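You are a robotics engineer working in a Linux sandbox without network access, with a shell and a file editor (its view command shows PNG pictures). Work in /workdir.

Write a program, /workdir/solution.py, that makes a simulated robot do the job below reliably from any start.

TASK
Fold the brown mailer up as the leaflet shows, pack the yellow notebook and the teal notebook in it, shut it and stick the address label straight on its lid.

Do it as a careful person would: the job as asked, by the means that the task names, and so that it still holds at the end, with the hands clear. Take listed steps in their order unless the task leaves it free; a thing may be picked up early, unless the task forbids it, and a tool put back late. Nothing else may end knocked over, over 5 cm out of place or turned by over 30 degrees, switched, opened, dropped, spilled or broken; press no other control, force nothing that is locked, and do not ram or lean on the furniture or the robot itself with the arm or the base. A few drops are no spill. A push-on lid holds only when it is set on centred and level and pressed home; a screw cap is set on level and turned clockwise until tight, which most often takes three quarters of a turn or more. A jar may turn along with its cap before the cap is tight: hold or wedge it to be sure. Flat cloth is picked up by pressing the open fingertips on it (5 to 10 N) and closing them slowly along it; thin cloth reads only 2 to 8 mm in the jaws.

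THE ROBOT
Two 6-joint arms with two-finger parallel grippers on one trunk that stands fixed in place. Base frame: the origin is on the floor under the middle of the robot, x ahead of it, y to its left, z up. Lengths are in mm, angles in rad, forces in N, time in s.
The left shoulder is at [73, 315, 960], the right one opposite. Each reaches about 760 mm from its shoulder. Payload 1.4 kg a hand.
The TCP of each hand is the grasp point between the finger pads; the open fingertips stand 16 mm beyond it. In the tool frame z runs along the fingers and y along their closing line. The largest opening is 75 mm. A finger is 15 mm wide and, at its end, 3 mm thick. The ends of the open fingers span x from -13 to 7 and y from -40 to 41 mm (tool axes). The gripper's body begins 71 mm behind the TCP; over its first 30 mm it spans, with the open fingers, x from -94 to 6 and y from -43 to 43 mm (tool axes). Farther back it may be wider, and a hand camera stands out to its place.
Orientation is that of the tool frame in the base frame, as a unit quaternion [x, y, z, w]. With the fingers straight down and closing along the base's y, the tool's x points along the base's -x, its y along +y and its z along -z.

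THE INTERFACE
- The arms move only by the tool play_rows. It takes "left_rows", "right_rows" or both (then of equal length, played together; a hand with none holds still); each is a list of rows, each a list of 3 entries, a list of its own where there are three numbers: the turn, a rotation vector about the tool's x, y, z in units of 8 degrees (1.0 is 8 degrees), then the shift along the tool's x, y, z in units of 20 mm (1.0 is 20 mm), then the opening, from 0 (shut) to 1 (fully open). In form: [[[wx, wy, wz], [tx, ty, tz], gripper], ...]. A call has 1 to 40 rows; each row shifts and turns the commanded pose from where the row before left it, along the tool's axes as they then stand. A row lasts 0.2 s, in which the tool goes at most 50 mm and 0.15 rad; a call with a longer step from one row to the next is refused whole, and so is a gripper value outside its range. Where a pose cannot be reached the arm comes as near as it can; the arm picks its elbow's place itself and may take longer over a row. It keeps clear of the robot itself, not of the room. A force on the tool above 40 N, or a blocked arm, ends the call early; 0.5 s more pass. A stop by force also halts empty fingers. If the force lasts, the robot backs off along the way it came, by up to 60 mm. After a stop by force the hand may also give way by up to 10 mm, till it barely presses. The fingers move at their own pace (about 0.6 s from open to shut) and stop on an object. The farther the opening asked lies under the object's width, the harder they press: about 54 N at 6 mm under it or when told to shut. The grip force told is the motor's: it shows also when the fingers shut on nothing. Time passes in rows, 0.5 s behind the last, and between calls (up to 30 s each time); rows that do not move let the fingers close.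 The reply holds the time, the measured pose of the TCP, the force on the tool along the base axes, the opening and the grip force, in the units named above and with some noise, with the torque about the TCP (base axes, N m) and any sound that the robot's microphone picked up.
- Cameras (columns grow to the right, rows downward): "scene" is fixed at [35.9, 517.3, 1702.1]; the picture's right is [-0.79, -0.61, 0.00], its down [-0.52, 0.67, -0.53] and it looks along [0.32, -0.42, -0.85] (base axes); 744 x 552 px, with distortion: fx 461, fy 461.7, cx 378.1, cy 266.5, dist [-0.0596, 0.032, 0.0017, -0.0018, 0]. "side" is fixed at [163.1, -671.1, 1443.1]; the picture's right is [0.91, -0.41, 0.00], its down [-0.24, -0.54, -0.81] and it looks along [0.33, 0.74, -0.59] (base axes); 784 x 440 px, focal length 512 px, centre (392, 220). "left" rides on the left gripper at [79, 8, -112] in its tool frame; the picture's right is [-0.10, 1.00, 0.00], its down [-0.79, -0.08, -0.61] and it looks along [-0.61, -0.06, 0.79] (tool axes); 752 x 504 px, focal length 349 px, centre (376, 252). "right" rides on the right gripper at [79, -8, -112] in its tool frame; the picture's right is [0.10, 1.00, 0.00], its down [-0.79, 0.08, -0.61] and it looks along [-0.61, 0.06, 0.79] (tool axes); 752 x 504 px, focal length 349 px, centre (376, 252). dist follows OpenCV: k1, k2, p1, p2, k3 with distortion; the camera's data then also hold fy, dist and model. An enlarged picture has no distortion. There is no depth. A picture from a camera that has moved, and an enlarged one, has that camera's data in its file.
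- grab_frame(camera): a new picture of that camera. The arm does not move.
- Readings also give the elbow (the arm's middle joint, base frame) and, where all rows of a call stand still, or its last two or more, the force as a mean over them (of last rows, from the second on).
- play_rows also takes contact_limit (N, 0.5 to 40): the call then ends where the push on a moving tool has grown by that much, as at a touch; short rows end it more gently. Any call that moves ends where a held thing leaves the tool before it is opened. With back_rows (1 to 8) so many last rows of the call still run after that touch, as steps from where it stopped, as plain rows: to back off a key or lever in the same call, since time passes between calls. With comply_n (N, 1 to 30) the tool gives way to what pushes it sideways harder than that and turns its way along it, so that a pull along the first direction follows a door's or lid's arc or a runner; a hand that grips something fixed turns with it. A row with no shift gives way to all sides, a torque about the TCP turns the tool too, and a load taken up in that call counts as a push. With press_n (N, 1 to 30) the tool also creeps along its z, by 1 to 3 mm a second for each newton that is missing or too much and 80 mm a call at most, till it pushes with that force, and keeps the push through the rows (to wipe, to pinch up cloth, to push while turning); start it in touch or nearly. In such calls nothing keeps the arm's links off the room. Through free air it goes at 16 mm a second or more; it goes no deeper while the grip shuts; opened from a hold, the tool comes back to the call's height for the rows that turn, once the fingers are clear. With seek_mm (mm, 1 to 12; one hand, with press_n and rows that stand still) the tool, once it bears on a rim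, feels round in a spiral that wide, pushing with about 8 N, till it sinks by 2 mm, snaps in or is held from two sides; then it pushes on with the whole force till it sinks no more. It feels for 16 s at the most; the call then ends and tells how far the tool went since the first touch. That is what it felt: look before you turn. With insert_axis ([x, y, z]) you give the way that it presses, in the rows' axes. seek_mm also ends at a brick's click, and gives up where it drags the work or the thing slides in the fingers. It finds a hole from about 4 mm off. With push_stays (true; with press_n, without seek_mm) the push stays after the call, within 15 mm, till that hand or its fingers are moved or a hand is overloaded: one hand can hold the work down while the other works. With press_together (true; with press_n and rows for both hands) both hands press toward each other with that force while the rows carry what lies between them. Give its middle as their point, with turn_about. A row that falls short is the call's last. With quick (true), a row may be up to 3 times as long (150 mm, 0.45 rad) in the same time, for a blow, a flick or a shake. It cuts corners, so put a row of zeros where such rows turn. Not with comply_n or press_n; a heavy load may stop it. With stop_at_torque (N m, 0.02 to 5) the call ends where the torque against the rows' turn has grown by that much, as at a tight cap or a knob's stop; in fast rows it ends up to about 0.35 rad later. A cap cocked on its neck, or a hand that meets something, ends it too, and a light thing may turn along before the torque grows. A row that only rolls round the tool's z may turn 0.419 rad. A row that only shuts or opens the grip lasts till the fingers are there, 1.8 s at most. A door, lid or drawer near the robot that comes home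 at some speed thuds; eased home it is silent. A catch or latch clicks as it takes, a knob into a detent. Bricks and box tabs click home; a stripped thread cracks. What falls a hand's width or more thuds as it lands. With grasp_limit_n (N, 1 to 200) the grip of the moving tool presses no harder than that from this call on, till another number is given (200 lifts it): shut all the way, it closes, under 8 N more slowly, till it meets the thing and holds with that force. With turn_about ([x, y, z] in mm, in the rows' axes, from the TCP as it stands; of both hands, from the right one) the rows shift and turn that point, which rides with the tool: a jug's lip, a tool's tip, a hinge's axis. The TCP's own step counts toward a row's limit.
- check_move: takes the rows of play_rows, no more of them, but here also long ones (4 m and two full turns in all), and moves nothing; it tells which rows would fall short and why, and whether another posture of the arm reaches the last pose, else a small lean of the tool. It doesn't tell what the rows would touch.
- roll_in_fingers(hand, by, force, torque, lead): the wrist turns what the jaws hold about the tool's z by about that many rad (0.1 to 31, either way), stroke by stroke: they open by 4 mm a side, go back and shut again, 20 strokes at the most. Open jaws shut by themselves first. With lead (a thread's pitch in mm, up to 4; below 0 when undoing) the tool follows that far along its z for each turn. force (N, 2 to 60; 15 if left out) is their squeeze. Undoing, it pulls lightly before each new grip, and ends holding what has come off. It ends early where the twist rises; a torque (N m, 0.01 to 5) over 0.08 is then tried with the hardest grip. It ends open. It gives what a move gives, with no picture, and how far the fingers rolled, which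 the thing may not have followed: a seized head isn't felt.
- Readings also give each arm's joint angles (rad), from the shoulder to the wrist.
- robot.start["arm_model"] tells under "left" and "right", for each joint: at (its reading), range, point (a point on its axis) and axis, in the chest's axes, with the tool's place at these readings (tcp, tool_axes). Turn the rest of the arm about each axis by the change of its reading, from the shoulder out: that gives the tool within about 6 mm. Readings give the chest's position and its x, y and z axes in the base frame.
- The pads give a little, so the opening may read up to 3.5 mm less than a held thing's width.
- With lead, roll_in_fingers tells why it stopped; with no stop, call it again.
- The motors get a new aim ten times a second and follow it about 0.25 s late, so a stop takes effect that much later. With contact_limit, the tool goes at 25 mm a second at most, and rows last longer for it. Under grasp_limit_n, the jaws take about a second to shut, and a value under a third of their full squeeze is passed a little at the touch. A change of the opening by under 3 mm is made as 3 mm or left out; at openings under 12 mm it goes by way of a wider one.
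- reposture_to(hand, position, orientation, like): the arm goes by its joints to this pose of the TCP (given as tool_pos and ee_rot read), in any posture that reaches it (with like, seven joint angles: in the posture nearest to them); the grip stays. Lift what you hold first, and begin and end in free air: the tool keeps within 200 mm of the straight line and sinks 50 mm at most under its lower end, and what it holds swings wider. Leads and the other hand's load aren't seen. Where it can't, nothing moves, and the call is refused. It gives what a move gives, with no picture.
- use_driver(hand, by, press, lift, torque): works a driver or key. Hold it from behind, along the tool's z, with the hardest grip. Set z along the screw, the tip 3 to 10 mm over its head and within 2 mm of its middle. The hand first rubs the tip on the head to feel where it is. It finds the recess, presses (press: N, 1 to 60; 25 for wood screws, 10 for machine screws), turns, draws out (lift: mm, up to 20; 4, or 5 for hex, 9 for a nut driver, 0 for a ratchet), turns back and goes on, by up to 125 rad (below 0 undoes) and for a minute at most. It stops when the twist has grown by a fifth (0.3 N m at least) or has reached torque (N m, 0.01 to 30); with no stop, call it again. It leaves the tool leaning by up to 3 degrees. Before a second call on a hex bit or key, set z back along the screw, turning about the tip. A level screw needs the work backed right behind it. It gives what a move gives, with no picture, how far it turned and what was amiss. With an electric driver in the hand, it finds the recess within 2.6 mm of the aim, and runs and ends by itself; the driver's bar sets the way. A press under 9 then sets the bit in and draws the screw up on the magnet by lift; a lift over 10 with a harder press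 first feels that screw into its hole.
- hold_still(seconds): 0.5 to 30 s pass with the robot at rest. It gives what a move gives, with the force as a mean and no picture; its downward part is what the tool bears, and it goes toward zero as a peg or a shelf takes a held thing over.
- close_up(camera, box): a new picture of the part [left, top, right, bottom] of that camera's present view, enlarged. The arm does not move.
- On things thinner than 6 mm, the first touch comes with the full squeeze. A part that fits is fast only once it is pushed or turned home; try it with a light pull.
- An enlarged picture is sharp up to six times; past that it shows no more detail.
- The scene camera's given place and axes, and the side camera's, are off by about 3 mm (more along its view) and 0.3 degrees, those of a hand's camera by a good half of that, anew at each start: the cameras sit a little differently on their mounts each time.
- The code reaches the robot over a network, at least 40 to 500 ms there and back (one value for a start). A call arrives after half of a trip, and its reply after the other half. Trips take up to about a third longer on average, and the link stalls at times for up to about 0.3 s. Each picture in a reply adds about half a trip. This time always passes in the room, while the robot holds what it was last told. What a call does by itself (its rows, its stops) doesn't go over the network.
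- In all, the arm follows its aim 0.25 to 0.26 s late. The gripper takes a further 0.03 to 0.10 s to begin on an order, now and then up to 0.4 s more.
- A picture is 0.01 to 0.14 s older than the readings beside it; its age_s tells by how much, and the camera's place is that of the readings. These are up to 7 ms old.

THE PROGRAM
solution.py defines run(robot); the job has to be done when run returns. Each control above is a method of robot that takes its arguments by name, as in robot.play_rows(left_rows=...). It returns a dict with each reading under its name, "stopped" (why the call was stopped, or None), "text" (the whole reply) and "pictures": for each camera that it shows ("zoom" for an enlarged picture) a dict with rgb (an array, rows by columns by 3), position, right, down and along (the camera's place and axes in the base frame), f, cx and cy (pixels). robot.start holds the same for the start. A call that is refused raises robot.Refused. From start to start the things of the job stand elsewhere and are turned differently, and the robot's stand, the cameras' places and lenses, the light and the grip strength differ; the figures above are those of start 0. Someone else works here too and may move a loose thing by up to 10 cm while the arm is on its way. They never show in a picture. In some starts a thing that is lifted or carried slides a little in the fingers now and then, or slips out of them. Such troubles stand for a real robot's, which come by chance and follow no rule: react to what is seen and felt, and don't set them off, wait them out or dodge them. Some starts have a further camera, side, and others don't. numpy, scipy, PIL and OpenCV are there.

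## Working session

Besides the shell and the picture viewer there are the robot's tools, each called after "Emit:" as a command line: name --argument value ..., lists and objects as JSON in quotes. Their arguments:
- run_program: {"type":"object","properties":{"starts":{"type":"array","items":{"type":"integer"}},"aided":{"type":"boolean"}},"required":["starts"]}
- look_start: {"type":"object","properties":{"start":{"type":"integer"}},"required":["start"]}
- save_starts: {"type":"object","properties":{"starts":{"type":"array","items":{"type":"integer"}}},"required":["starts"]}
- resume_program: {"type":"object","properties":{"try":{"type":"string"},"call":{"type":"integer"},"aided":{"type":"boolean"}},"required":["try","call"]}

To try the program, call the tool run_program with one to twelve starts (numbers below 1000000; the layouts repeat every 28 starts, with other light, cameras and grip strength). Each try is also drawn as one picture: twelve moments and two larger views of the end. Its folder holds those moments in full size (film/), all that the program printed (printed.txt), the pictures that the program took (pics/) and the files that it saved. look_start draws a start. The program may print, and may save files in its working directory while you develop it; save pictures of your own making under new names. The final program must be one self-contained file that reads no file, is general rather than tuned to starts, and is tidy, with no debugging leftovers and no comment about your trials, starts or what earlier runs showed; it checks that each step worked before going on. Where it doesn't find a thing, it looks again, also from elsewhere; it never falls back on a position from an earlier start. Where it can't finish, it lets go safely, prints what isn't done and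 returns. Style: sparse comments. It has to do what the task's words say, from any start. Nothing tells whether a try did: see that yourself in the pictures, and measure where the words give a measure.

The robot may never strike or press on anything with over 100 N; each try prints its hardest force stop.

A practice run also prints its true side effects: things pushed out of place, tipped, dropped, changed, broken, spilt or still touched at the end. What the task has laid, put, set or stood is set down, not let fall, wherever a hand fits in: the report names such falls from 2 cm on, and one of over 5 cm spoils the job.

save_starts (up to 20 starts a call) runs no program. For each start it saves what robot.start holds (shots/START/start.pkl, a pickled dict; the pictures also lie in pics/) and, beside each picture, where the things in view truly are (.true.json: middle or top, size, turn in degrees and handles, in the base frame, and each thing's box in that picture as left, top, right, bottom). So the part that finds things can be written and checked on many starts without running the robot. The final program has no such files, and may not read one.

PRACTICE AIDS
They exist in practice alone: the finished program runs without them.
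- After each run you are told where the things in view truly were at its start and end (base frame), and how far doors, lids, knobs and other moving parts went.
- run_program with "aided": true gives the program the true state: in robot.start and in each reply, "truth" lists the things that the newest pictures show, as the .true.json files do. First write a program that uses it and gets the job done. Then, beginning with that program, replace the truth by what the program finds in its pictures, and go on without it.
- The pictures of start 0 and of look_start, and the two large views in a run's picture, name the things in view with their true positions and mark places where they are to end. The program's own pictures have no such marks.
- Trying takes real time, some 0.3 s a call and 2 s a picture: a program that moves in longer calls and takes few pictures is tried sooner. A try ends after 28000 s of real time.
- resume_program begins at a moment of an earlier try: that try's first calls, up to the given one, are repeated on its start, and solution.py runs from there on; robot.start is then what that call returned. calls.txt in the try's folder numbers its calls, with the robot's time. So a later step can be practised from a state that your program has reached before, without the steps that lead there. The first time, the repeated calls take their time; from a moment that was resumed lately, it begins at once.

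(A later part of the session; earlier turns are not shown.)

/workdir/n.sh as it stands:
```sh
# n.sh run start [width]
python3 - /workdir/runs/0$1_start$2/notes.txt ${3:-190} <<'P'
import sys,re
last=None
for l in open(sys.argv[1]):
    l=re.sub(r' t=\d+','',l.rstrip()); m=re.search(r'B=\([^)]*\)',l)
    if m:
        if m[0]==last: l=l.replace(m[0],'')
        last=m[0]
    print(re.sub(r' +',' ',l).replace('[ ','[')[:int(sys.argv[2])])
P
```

Emit:
resume_program --try "066_start13" --call 522 --aided true

```text
start 13: the program ran to its end; ended at 1379 s after 25 calls; force stops 0; side effects: none; picture: runs/069_start13/film.png
truly, at the start (base frame, mm): brown mailer middle [544.0, -162.0, 761.0], turned 109.0 degrees; yellow notebook middle [426.0, 253.0, 815.0], turned 180.0 degrees; brown mailer inside top [540.0, -163.0, 763.0], turned 109.0 degrees; teal notebook middle [421.0, 197.0, 815.0], turned 180.0 degrees; address label middle [545.0, -441.0, 835.0], turned -120.0 degrees; brown mailer right lid wing middle [345.0, -121.0, 761.0], turned to 0.0 degrees (shut 90.0, open 0.0); brown mailer right back ear middle [422.0, -75.0, 761.0], turned to 0.0 degrees (shut 90.0, open 0.0); sample holder middle [423.0, 225.0, 776.0], turned -95.0 degrees; brown mailer right inner wall middle [485.0, 5.0, 761.0], turned to 0.0 degrees (shut 90.0, open 0.0); brown mailer right wall top middle [494.0, -20.0, 761.0], turned to 0.0 degrees (shut 90.0, open 0.0); brown mailer right outer wall middle [503.0, -46.0, 761.0], turned to 0.0 degrees (shut 90.0, open 0.0); brown mailer left lid wing middle [414.0, -318.0, 761.0], turned to 0.0 degrees (shut 90.0, open 0.0); brown mailer tuck flap middle [305.0, -246.0, 761.0], turned to -0.0 degrees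 (shut 90.0, open 0.0); brown mailer lid middle [382.0, -219.0, 761.0], turned to 0.0 degrees (shut 90.0, open 0.0); brown mailer back wall middle [462.0, -190.0, 761.0], turned to 0.0 degrees (shut 90.0, open 0.0); brown mailer right front ear middle [583.0, -18.0, 761.0], turned to -0.0 degrees (shut 90.0, open 0.0)
truly, at the end (base frame, mm): brown mailer middle [403.0, -19.0, 761.0], turned -91.0 degrees; yellow notebook middle [417.0, -24.0, 774.0], turned -1.0 degrees; address label middle [545.0, -441.0, 835.0], turned -120.0 degrees; sample holder middle [423.0, 225.0, 776.0], turned -95.0 degrees; brown mailer right wall top middle [402.0, -114.0, 810.0], turned to 80.2 degrees (shut 90.0, open 0.0); brown mailer right outer wall middle [402.0, -117.0, 786.0], turned to 89.5 degrees (shut 90.0, open 0.0); brown mailer right inner wall middle [402.0, -110.0, 787.0], turned to 98.9 degrees (shut 90.0, open 0.0); brown mailer right lid wing middle [401.0, -105.0, 790.0], turned to 92.1 degrees (shut 90.0, open 0.0); brown mailer left wall top middle [404.0, 76.0, 810.0], turned to 82.0 degrees (shut 90.0, open 0.0); label feeder middle [580.0, -461.0, 797.0], turned -120.0 degrees; brown mailer left front ear middle [369.0, 77.0, 785.0], turned to 89.5 degrees (shut 90.0, open 0.0); brown mailer left outer wall middle [404.0, 80.0, 786.0], turned to 89.5 degrees (shut 90.0, open 0.0); brown mailer left inner wall middle [404.0, 73.0, 787.0], turned to 97.1 degrees (shut 90.0, open 0.0); brown mailer left lid wing middle [403.0, 68.0, 790.0], turned to 91.5 degrees (shut 90.0, open 0.0); brown mailer front wall middle [340.0, -18.0, 785.0], turned to 89.1 degrees (shut 90.0, open 0.0); brown mailer tuck flap middle [343.0, -18.0, 784.0], turned to 88.7 degrees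 (shut 90.0, open 0.0)
truly, parts that move: brown mailer right lid wing turns from 90 (shut) to 0 (open) degrees: 0 at the start, 0 to 92.1 on the way, 92.1 at the end; brown mailer right back ear turns from 90 (shut) to 0 (open) degrees: 0 at the start, 0 to 0 on the way, 0 at the end; brown mailer right inner wall turns from 90 (shut) to 0 (open) degrees: 0 at the start, 0 to 98.9 on the way, 98.9 at the end; brown mailer right wall top turns from 90 (shut) to 0 (open) degrees: 0 at the start, 0 to 80.2 on the way, 80.2 at the end; brown mailer right outer wall turns from 90 (shut) to 0 (open) degrees: 0 at the start, 0 to 89.5 on the way, 89.5 at the end; brown mailer left lid wing turns from 90 (shut) to 0 (open) degrees: 0 at the start, 0 to 91.5 on the way, 91.5 at the end; brown mailer tuck flap turns from 90 (shut) to 0 (open) degrees: -0 at the start, -0 to 138.2 on the way, 88.7 at the end; brown mailer lid turns from 90 (shut) to 0 (open) degrees: 0 at the start, 0 to 90.8 on the way, 90.8 at the end
```

```bash
cd /workdir && bash n.sh 69 13 170 | grep -v '^fit'
```

```text
== shut the lid 0 #522 real=0 cpu=0
settle [406.6 -18.8 -90.5] 5 -> None -5 1
glance 113/128 x-1.0 y-1.1 tuck-3.2
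arc #525 B=(406.4,-19.1,-90.0) tuck=109 lid=9 |r e=[2.2 -11.3 -11.3] F=[0.2 1. -5.5] w=37
arc #526 B=(407.1,-19.0,-89.8) tuck=131 lid=5 |r e=[0.9 -7.4 2. ] F=[-1.4 2. -6.6] w=22
wiped 1.2 22.0 #527 tuck=132 lid=7 |r e=[2.6 0.2 0.3] F=[-0.8 0.2 -6.1] w=25
wiped 1.8 25.0 #528 tuck=138 lid=8 back=91 |r e=[2.6 -0.6 -2.9] F=[0.2 -0.1 -5.3] w=22
lid 24 4.8 #529 tuck=137 lid=16 |r e=[3.1 12.9 -1.1] F=[0.4 -1.9 -4.3] w=23
lid 37 5.0 #530 tuck=134 lid=35 |r e=[2.3 3.9 -2.6] F=[0. -1.1 -3.1] w=23
lid 50 4.7 #531 B=(406.4,-19.4,-90.1) tuck=133 lid=50 |r e=[2.9 2.2 -3.4] F=[0.5 -1.3 -1.2] w=23
lid 63 4.8 #532 B=(404.1,-19.7,-90.0) lid=62 |r e=[2.5 0.1 -2.4] F=[0.3 -1.2 -0.8] w=23
lid 76 5.4 #533 B=(403.1,-19.7,-90.5) tuck=132 lid=77 |r e=[1.6 -1.2 -3.3] F=[0.5 -1. -1.6] w=23
free 77 #534 tuck=117 lid=78 |r e=[2.1 -1.6 -4. ] F=[-0.1 -0.9 -1.6] w=27
free 78 #535 tuck=105 lid=80 |r e=[2.3 -2.1 -5.6] F=[-0. -1.1 -1.2] w=28
free 80 #536 tuck=97 lid=81 |r e=[1.8 -1.5 -4.5] F=[-0.2 -0.5 -2.1] w=32
free 86 #537 tuck=91 lid=88 front=89 |r e=[2. 0.2 -5.4] F=[-0.3 -0.4 -2.3] w=34
free 91 #538 tuck=89 lid=91 |r e=[2.2 0.9 -1.4] F=[-0.5 -0.2 -5.4] w=34
pressed #540 |r e=[2.5 1. -2. ] F=[-0.5 -0.3 -10.9] w=34
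look q=0.79 n=302 lesi err: x+1.5 lid-5.7 #545 B=(403.0,-19.8,-90.4)
== END 0 #547 real=73 cpu=3
L[420.3 146.9 73.5] yaw-29 tilt0[5.6 12.4 5.5] tilt180[4.6 12.4 12.5] tilt180 #547 B=(402.8,-19.9,-90.4)
```

```bash
cd /workdir; wc -l *.py | tail -60; cat st.py
```

```text
   184 arm.py
   327 bench.py
   121 core.py
   125 dev.py
    21 draw.py
     9 ed.py
   336 fold.py
   355 job.py
    17 lg.py
    13 mk.py
    37 model.py
   111 off.py
   177 plan.py
    12 q.py
    12 show.py
   211 sight.py
    91 solid.py
  2445 solution.py
     1 st.py
     9 tk.py
   315 track.py
    35 tt.py
    40 ut.py
   163 vis.py
  5167 total
UNTIL=11
```

```bash
cd /workdir; cat job.py
```

```text
SAG = pose(rot(-0.1 * X)) @ pose(None, 31 * Y)  # from the grip to the middle of the hanging label


class Job(Folder):
    """Packs, shuts and labels the folded mailer, and leads through all steps."""
    # The front fingertip's y and height, the hand's lean and its opening, as a notebook is let down along that finger.
    RUNGS = ((8, 54.5, 40, 14), (3.5, 53, 36, 30), (-15.5, 35.5, 24, 50), (-22, 23, 22, 58), (-26, 7, 20, 62), (-39, 7, 11, 62), (-39, 75, 11, 62))

    def __init__(self, robot):
        super().__init__(robot)
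        self.packed, self.source, self.laid, self.labelled = [], None, False, False

    def face(self, *stations, shun=()):
        self.settle((0, -90, stations), shun=shun)

    def pack(self, colour):
        """Stands a notebook in the mailer and lowers it along the front finger."""
        rig, floor = self.rig, 1.5 + 8 * len(self.packed)
        side = 1 if self.holder[1, 3] > 0 else -1
        hand, arm = HANDS[side < 0], rig[HANDS[side < 0]]
        grip = lambda slant: at(tool(0, slant, 180), [0, 0, 23])
        leaning = lambda slant, y, rise: station(self.frame(side), pose(rot(X * np.radians(40)), [0, y, floor + 3 + rise]) @ up(47) @ grip(slant))
        rung = lambda slant, y, z, lean, width: station(self.frame(side), at(rot(X * np.radians(lean)) @ tool(0, slant, 180), [0, y, floor + z], TIP - width / 2 * Y), width / 75)
        book = lambda: self.holder @ pose(rot(Z * np.pi * (self.holder[0, 0] < 0)), SLOTS[colour]) @ np.diag([1., side, 1, 1])
        taking = lambda slant, rise: station(up(rise) @ book(), grip(slant), 0.45)
        self.face(([hand], leaning(20, 45, 60)), ([hand], rung(20, *self.RUNGS[4])), shun=[rig.bodies(hand, taking(25, 0))[0][:16]])
        self.find_holder()
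        self.stock(colour)
        card = self.card('floor')
        make = lambda slant: [(s, card) for s in (taking(slant, 105), taking(slant, 0), leaning(slant, 45, 60))] + [(rung(slant, *r), []) for r in self.RUNGS[2:6]]
        _, (slant,) = rig.either(make, [20], [25], [hand])
        self.stock()
        rig.travel(hand, *taking(slant, 50)[:2])
        rig.go(hand, taking(slant, 0), rest=2)
        rig.jaws(hand, 0, grasp_limit_n=40)
        self.note('gripped ' + self.told(colour), hand)  #DEV
        self.stock(colour)
        self.source = taking(slant, 0)[0]
        arm.load = [(BOOK, inv(self.source) @ self.holder @ pose(None, SLOTS[colour]))]
        self.check_grip(hand)
        rig.go(hand, taking(slant, 30)[0], taking(slant, 105)[0], step=15)
        self.check_grip(hand)
        rig.travel(hand, leaning(slant, 45, 60)[0], 0)
        self.note('above ' + self.told(colour), hand)  #DEV
        self.check_grip(hand)
        rig.go(hand, leaning(slant, 50, 6), leaning(slant, 56, 0), rest=2)
        arm.load = []
        for r in self.RUNGS:
            rig.go(hand, rung(slant, *r), step=8, grasp_limit_n=200)
            self.note(f'rung {r[0]} ' + self.told(colour), hand)  #DEV
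        self.waiting.remove(colour)
        marks = patch(colour, 1, np.linspace(-40, 40, 7), np.linspace(-5, 30, 5), floor + 8.5)
        seen = likeness([self.eyes.regard(hand, self.B, marks)], marks, self.B)
        print('packed', colour, seen)  #DEV
        if seen < 0.4:
            raise Stuck(f'the {colour} notebook does not show in the mailer')
        self.packed.append(colour)

    def check_grip(self, hand):
        if not 3.5 < self.rig[hand].width < 12:
            raise Stuck('the notebook is not in the fingers')

    def clasp(self, side, name, point, heading, opening, back=0, **angles):
        """The station with a panel between the jaws; heading is the fingers' direction in the flat blank."""
        P = panel_poses(np.eye(4), {**self.seen_from(side), **angles})[name]
        way = rot(Z * np.radians(heading))
        return station(self.frame(side), P @ at(aim(way @ X, way @ Y), np.array([*point, 0]) - back * way @ X), opening)

    def pin(self, side, stations):
        """The hand from the other side presses on the notebooks."""
        hand = HANDS[side > 0]
        self.face(*[([hand], s) for s in stations()], ([other(hand)], self.press(side, 'lid')))
        self.rig.park(hand)
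        card = self.card('floor', back=self.angles['back'])
        self.hold_down(other(hand), side, 'lid', [(self.rig.bodies(hand, s), card) for s in stations()])

    def twist(self, hand, name, way, most):
        """Takes a flap of the lid between the jaws and turns it in."""
        rig, start = self.rig, self.angles[name]
        rig.travel(hand, way(start, 0.6, 45)[0], 0.6)
        self.expect(**{name: (0, 0.54 * most, 80)})
        rig.go(hand, way(start, 0.6), rest=2)
        rig.jaws(hand, 0, grasp_limit_n=45)
        self.note('gripped', hand)  #DEV
        rig.go(hand, *[way(angle, 0) for angle in np.linspace(start, most, 9)], rest=12)
        self.note('twisted', hand)  #DEV
        rig.go(hand, *[way(angle, 0) for angle in np.linspace(most, 0.57 * most, 4)])
        rig.jaws(hand, 0.35, grasp_limit_n=200)
        rig.go(hand, way(0.57 * most, 0.35, 45))

    def curl(self, side, name, crease, outward, heading, leans, length, force, **outcomes):
        """Wipes a half-folded flap on toward the lid until the other finger is behind that. Returns the stations for going on."""
        rig, hand, turn = self.rig, HANDS[side > 0], rot(Z * np.radians(heading))
        P = panel_poses(np.eye(4), self.angles)['lid']

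        def way(ahead, high, push=0, behind=2.0, lean=leans[-1]):
            R = rot(X * np.radians(max(0, lean - self.angles['lid']))) @ P[:3, :3] @ aim(turn @ X, turn @ Y)
            T = at(R, apply(P, np.r_[crease, ahead] + (high + 3) * outward), TIP - (ahead + behind) / 2 * Y * np.sign(R[1, 1]))
            return station(self.frame(side), T, (ahead + behind) / 75, -push * force * np.round(P[:3, :3] @ outward))

        def arc(angle, push, behind):
            _, high, ahead = length * radial(angle)[0] - 12 * radial(max(angle, leans[0] + 7))[0]
            return way(ahead, high + 2, push, behind, np.interp(angle, [60, 105], leans))

        start = min(self.angles[name], 95)
        T, opening, _ = arc(start, 0, 14)
        self.approach(hand, pose(None, 22 * self.frame(side)[:3, :3] @ P[:3, :3] @ outward) @ T, opening)
        self.expect(**outcomes)
        for part in (np.linspace(start, 105, 7), (118, 130, 142)):
            pushes = [min(1, (angle - start) / 15, 1.05 * radial(angle)[0][2] + (angle < 90)) for angle in part]
            rig.go(hand, *[arc(angle, push, np.interp(angle, [90, 105, 120], [14, 7, 2])) for angle, push in zip(part, pushes)], step=5, turn=0.08)
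            self.note('arc', hand)  #DEV
            if rig[hand].width > 75 * rig[hand].grip + 9:
                raise Stuck('the flap has slipped off the fingertip')
        return way

    def fold_wing(self, side):
        """Bends a wing in, then squeezes it against the lid so that it springs back less."""
        rig, hand, name = self.rig, HANDS[side > 0], 'wing' + 'LR'[side > 0]
        way = lambda angle, *rest: self.clasp(side, 'wingR', (110, 192), 226, *rest, wingR=angle)
        self.pin(side, lambda: [way(112, 0), way(0, 0.6, 45)])
        if self.angles[name] < 45:
            self.twist(hand, name, way, 112)
            self.look([hand])
        if self.angles[name] >= 40:
            way = self.curl(side, name, (87.3, 182), X, 214, (0, 0), 39, 4.5, **{name: (30, 90, 125)}, lid=self.angles['lid'] + np.array([-10, 0, 12]))
            rig.go(hand, way(19, -35, 0.45), way(19, -39, 0.2), step=4, rest=1)
            self.note('wiped', hand)  #DEV
            rig.go(hand, way(19, -39, 0.1), grasp_limit_n=35)
            rig.wait(9)
            self.note('nipped', hand)  #DEV
            rig.go(hand, way(48, -35, 0, 4), step=4, grasp_limit_n=200)
            rig.go(hand, way(48, 25, 0, 8))
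        self.lift(other(hand), 70)

    def fold_tuck(self):
        way = lambda angle, *rest: self.clasp(1, 'tuck', (25, 255), 232, *rest, tuck=angle, lid=np.interp(angle, [0, 50, 88], [self.angles['lid'], 7, -7]))
        self.pin(1, lambda: [way(88, 0), way(60, 0)])
        self.twist('right', 'tuck', way, 88)
        self.expect(lid=self.angles['lid'] + np.array([-12, -2, 8]))
        self.lift('left', 70)

    def shut_way(self, lid, width, lean, force, depth=25):
        """Two fingertips astride the lid's front crease; the hand leans about the one that is on the lid, at a depth behind the crease."""
        tip = apply(panel_poses(np.eye(4), {**self.angles, 'lid': lid})['lid'], [8, 232 - depth, -1.5])
        T = standing(tool(180, np.interp(lid, [10, 45, 70], [38, 24, 10]), 0), -width / 2 * Y, width / 75)
        return station(self.B, pose(rot(X * np.radians(lean)), tip) @ T, width / 75, -force * Z)

    def shut(self):
        """Pinches the tuck flap in and bears straight down, which doesn't push the mailer away, until the flap is behind the front wall."""
        rig, hand, way, arm = self.rig, 'right', self.shut_way, self.rig['right']
        stations = [self.clasp(1, 'tuck', (10, 255), 232, 0.5, tuck=angle) for angle in (10, 60)]
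        self.face(*[([hand], s) for s in stations + [way(6, 24, 4, 8), way(24, 24, 0, 5), way(76, 24, 52, 2), way(91, 35, -10, 11)]])
        rig.park('left')
        self.curl(1, 'tuck', (10, 232), Y, 232, (60, 12), 43, 6, lid=(-10, 5, 60), tuck=(30, 70, 100))
        for force in (5, 6, 7, 8, 9.5):
            rig.go(hand, way(6, 24, 4, force), step=3, turn=0.05, rest=1)
            depth = 121.5 - np.hypot(*apply(inv(self.B @ BACK @ up(48)) @ arm.bent(), TIP + [6.5, -arm.width / 2, 0])[1:])
            self.note(f"wiped {rig.reply[hand + '_grasp_force']} {depth:.1f}", hand)  #DEV
            if depth > 22:
                break
        depth = np.clip(depth, 18, 32)
        for lid, force in ((24, 5.5), (37, 4.2), (50, 3.3), (63, 2.9), (76, 2.7)):
            rig.go(hand, way(lid, 0.8 * depth + 3, lid - 23, force, depth), step=5, turn=0.05, rest=1)
            self.note(f"lid {lid} {rig.reply[hand + '_grasp_force']}", hand)  #DEV
        self.expect(lid=(0, 90, 95))
        for lid, more, lean, force in ((77, 2, 38, 2.7), (78, 4, 25, 3), (80, 7, 10, 3.5), (86, 10, -5, 4), (91, 10, -10, 5)):
            rig.go(hand, way(lid, depth + more, lean, force, depth), step=5, turn=0.07, rest=1)
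            self.note(f'free {lid}', hand)  #DEV
        if (arm.bent() - arm.goal)[2, 3] < 18:
            rig.go(hand, way(91, depth + 10, -10, 11, depth))
            rig.wait(8)
            self.note('pressed', hand)  #DEV
        T = arm.true()
        rig.go(hand, (T, None, 0 * Z), up(15) @ T, up(70) @ T, step=6)

    def on_lid(self):
        return self.B @ pose(None, [0, 1.75, 49.5])

    def laying(self, grip, lay, height, back=0.0):
        """The tool pose that holds the label's near end over its place while the far end lies on the lid."""
        slide = 73.5 - np.sqrt(73.5 ** 2 - min(height, 73.5 * np.sin(np.radians(lay + 5))) ** 2)
        return self.on_lid() @ pose(rot(-X * np.radians(lay)), [0, slide - back - 31, height]) @ grip

    def take_label(self, hand):
        """Takes the label by its overhang and peels it off; returns the grip on it and the slope at which to lay it."""
        rig, found = self.rig, []
        grip = lambda slant, camera: at(rot(Z * np.radians(slant)) @ aim(Y, camera * X), 0 * Z)
        taking = lambda G, pitch, bend, shift=0 * Z: self.feeder @ pose(None, np.add([0, bend, 73.5], shift)) @ pose(rot(-X * np.radians(pitch))) @ pose(None, (-31 - bend) * Y) @ G
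        mate = rig.bodies(other(hand), (rig.home(other(hand)), 1, 0 * Z))
        for camera in (-rig[hand].s, rig[hand].s):
            def make(pitch, slant, lay):
                G = grip(slant, camera)
                poses = [(taking(G, pitch, -31), 0.48), (taking(G, pitch, -31) @ up(-30), 0.48), (taking(G, pitch, -18, [0, -25, 45]), 0)]
                poses += [(self.laying(G, lay, *place), 0) for place in ((6, 0), (75, 0), (10, 30))]
                return [((T, opening, 0 * Z), mate, []) for T, opening in poses]

            found.append((*rig.fit(hand, make, [36, 15 * rig[hand].s, 33], [24, 30, 20]), camera))
            if found[-1][0] > 5:
                break
        mark, (pitch, slant, lay), camera = max(found, key=lambda option: option[0])
        if mark == -np.inf:
            raise Stuck('there is no room to take the label')
        G = grip(slant, camera)
        rig.park(other(hand))
        rig.travel(hand, taking(G, pitch, -31) @ up(-30), 0.48, rest=3)
        view = self.eyes.shoot(hand)
        for edge in (4, 1.5):
            seen, self.feeder = polish([view], label_marks(edge), self.feeder, (edge / 2, edge / 4), 0.5)
        self.found('label near', self.feeder, [seen])  #DEV
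        if seen < 0.15:
            self.feeder[2, 3] = TABLE + 1.5
            raise Stuck('the label is not where it was')
        rig.go(hand, taking(G, pitch, -31), step=8, rest=2)
        rig.go(hand, (taking(G, pitch, -18), 0.1), step=2, grasp_limit_n=25)
        rig.jaws(hand, 0)
        self.note('gripped ' + self.told_label(), hand)  #DEV
        self.source = taking(G, pitch, -18)
        rig.go(hand, *[taking(G, pitch, -18, shift) for shift in ([0, -8, 18], [0, -16, 42], [0, -21, 68])], step=5, rest=1)
        self.note('peeled ' + self.told_label(), hand)  #DEV
        rig[hand].load = [(LABEL, inv(G) @ pose(None, 31 * Y))]
        return G, lay

    def measure_grip(self, hand, G):
        """The grip on the label as the other hand's camera sees it, against the lid."""
        arm = self.rig[hand]
        load, arm.load, T = arm.load, [], arm.true() @ inv(G) @ SAG
        self.rig.things['label'] = [(LABEL, T)]
        try:
            view = self.eyes.regard(other(hand), T, label_marks(3, 1.5), (), T[2, :3], 0.98)
        finally:
            arm.load = load
            del self.rig.things['label']
        for edge in (8, 4, 1.5):
            seen, T = polish([view], label_marks(edge, 1.5, 'white'), T, (edge / 2, edge / 4))
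        self.found('label held', T, [seen])  #DEV
        if seen < 0.35:
            raise Stuck('the label is not in the fingers')
        return SAG @ inv(T) @ arm.goal

    def label(self):
        rig = self.rig
        hand = HANDS[int(self.feeder[1, 3] < 0)]
        side, helper = -rig[hand].s, other(hand)
        pressing = lambda force: lambda x: station(self.on_lid() @ np.diag([side, 1., 1, 1]), standing(tool(*x[2:]), [*x[:2], 0]), 0, -force * Z)
        self.face(([helper], pressing(6)([-5, 18, 0, 25, 300])), ([hand], (self.laying(at(aim(Y, side * X), 0 * Z), 40, 6), 0, 0 * Z)))
        self.find_feeder()
        G, lay = self.take_label(hand)
        rig.travel(hand, self.laying(G, lay, 73.5 * np.sin(np.radians(lay + 5)) + 22), 0, rest=3, pace=0.6)
        self.note('above ' + self.told_label(), hand)  #DEV
        G = self.measure_grip(hand, G)
        way = lambda height, back=0, opening=0: (self.laying(G, lay, height, back), opening, 0 * Z)
        mates = [(rig.bodies(hand, s), []) for s in (way(5), way(70), way(12, 0, 0.25), way(12, 35, 0.25))]
        self.hold(helper, pressing(7), [-62, 15, 0, 30, 300], [12, 27, 60, 20, 70], mates)
        self.expect(lid=(20, 90, 95))
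        rig[hand].load = []
        for height in (55, 35, 20, 5):
            rig.go(hand, way(height), step=5, rest=1)
            self.note(f'down {height} ' + self.told_label(), hand)  #DEV
        self.lift(helper, 12)
        self.hold(helper, pressing(6), [-5, 20, 0, 28, 300], [10, 10, 60, 18, 70], mates[:1] + mates[2:])
        rig.go(hand, way(9, 0, 0.2), rest=3, grasp_limit_n=200)
        rig.go(hand, way(9, 35, 0.2), step=3, rest=1)
        self.note('let go ' + self.told_label(), hand, helper)  #DEV
        self.laid = True
        self.lift(helper, 30)

    def smooth_label(self):
        """Dabs the label down row by row, since wiping would drag the mailer along, and checks where it is."""
        rig = self.rig
        way = lambda lean, y, rise=0, force=0: station(self.on_lid(), standing(tool(90, lean, 270), [0, y, rise], 0.45), 0.45, -force * Z)
        self.face(*[(HANDS, way(15, y, 0, 6)) for y in (36, -36)])
        hand, (lean,) = rig.either(lambda lean: [(way(lean, y, 0, 6), []) for y in (36, -36)], [15], [25])
        self.approach(hand, *way(lean, 36, 20)[:2])
        rig.go(hand, *[way(lean, y, *moment) for y in np.linspace(36, -36, 8) for moment in ((6, 0), (0, 0), (0, 7), (0, 7), (0, 0), (6, 0))], step=8)
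        self.note('dabbed ' + self.told_label(), hand)  #DEV
        self.lift(hand)
        T = self.on_lid()
        view = self.eyes.regard(hand, T, label_marks(3, 1.5))
        for edge in (10, 5, 1.5):
            seen, T = polish([view], label_marks(edge, 1.5, 'white'), T, (edge / 2, edge / 4))
        off = inv(self.on_lid()) @ T
        self.found('label stuck', T, [seen, *off[:2, 3], np.degrees(yaw_of(off))])  #DEV
        self.labelled = seen > 0.5
        if self.labelled and (np.hypot(*off[:2, 3]) > 12 or abs(yaw_of(off)) > 0.14):
            print('Not done well: the label is off the middle of the lid, or askew.')

    def let_go(self):
        """After a mishap: puts back what a hand holds, opens the fingers and lifts both hands."""
        rig = self.rig
        for hand, arm in rig.arms.items():
            with contextlib.suppress(Stuck):
                if arm.load and (arm.width > 3.5 or arm.load[0][0] is LABEL):
                    if np.linalg.norm((arm.true() - self.source)[:3, 3]) > 20:
                        rig.travel(hand, up(105) @ self.source)
                    rig.go(hand, self.source, step=8)
            arm.load, arm.tip = [], TIP
            with contextlib.suppress(Stuck):
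                rig.go(hand, (arm.true(), min(1, max(arm.grip, arm.width / 75 + 0.2)), 0 * Z), rest=2, grasp_limit_n=200)
                if arm.true()[2, 3] < TABLE + 210:
                    self.lift(hand, 70)
        if self.holder is not None:
            self.stock()

    def step(self, what, done, move, *numbers):
        """Makes a move, looks at what came of it, and makes it again until it has worked."""
        for attempt in range(5):
            if done():
                return
            self.wary = not attempt
            self.begin(what, attempt)  #DEV
            try:
                move(*numbers)
            except Stuck as trouble:
                print(f'Trying again to {what}: {trouble}.')
                self.let_go()
            with contextlib.suppress(Stuck):
                self.rig.clear()
            if self.rig.floor == TABLE:
                self.look()
        if not done():
            raise Stuck(f'could not {what}')

    def steps(self):
        past = lambda name, angle: lambda: self.angles[name] > angle or self.angles['lid'] > 60
        yield 'find the things', lambda: self.rig.floor == TABLE, self.survey
        yield 'lift the front wall', past('front', 12), self.pry_front
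        yield 'fold the back wall', past('back', 76), self.fold_back
        yield 'fold the front wall', past('front', 76), self.fold_front
        for side in (1, -1):
            yield 'fold a side wall', lambda: 'LR'[side > 0] in self.locked, self.fold_side, side
        for colour in SLOTS:
            yield f'pack the {colour} notebook', lambda: colour not in self.waiting, self.pack, colour
        for side in (-1, 1):
            yield 'fold a wing of the lid', past('wing' + 'LR'[side > 0], 85), self.fold_wing, side
        yield 'bend the tuck flap', past('tuck', 35), self.fold_tuck
        yield 'shut the lid', self.closed, self.shut
        yield 'stick the label on', lambda: self.laid, self.label
        yield 'shut the lid', self.closed, self.shut
        yield 'smooth the label down', lambda: self.labelled, self.smooth_label
        yield 'shut the lid', self.closed, self.shut


def run(robot):
    job = Job(robot)
    try:
        for step in job.steps():
            job.step(*step)
    except (Stuck, robot.Refused) as trouble:
        print(f'Not done, nor what comes after it: {trouble}.')
        job.let_go()
    with contextlib.suppress(Stuck):
        job.rig.clear()
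```

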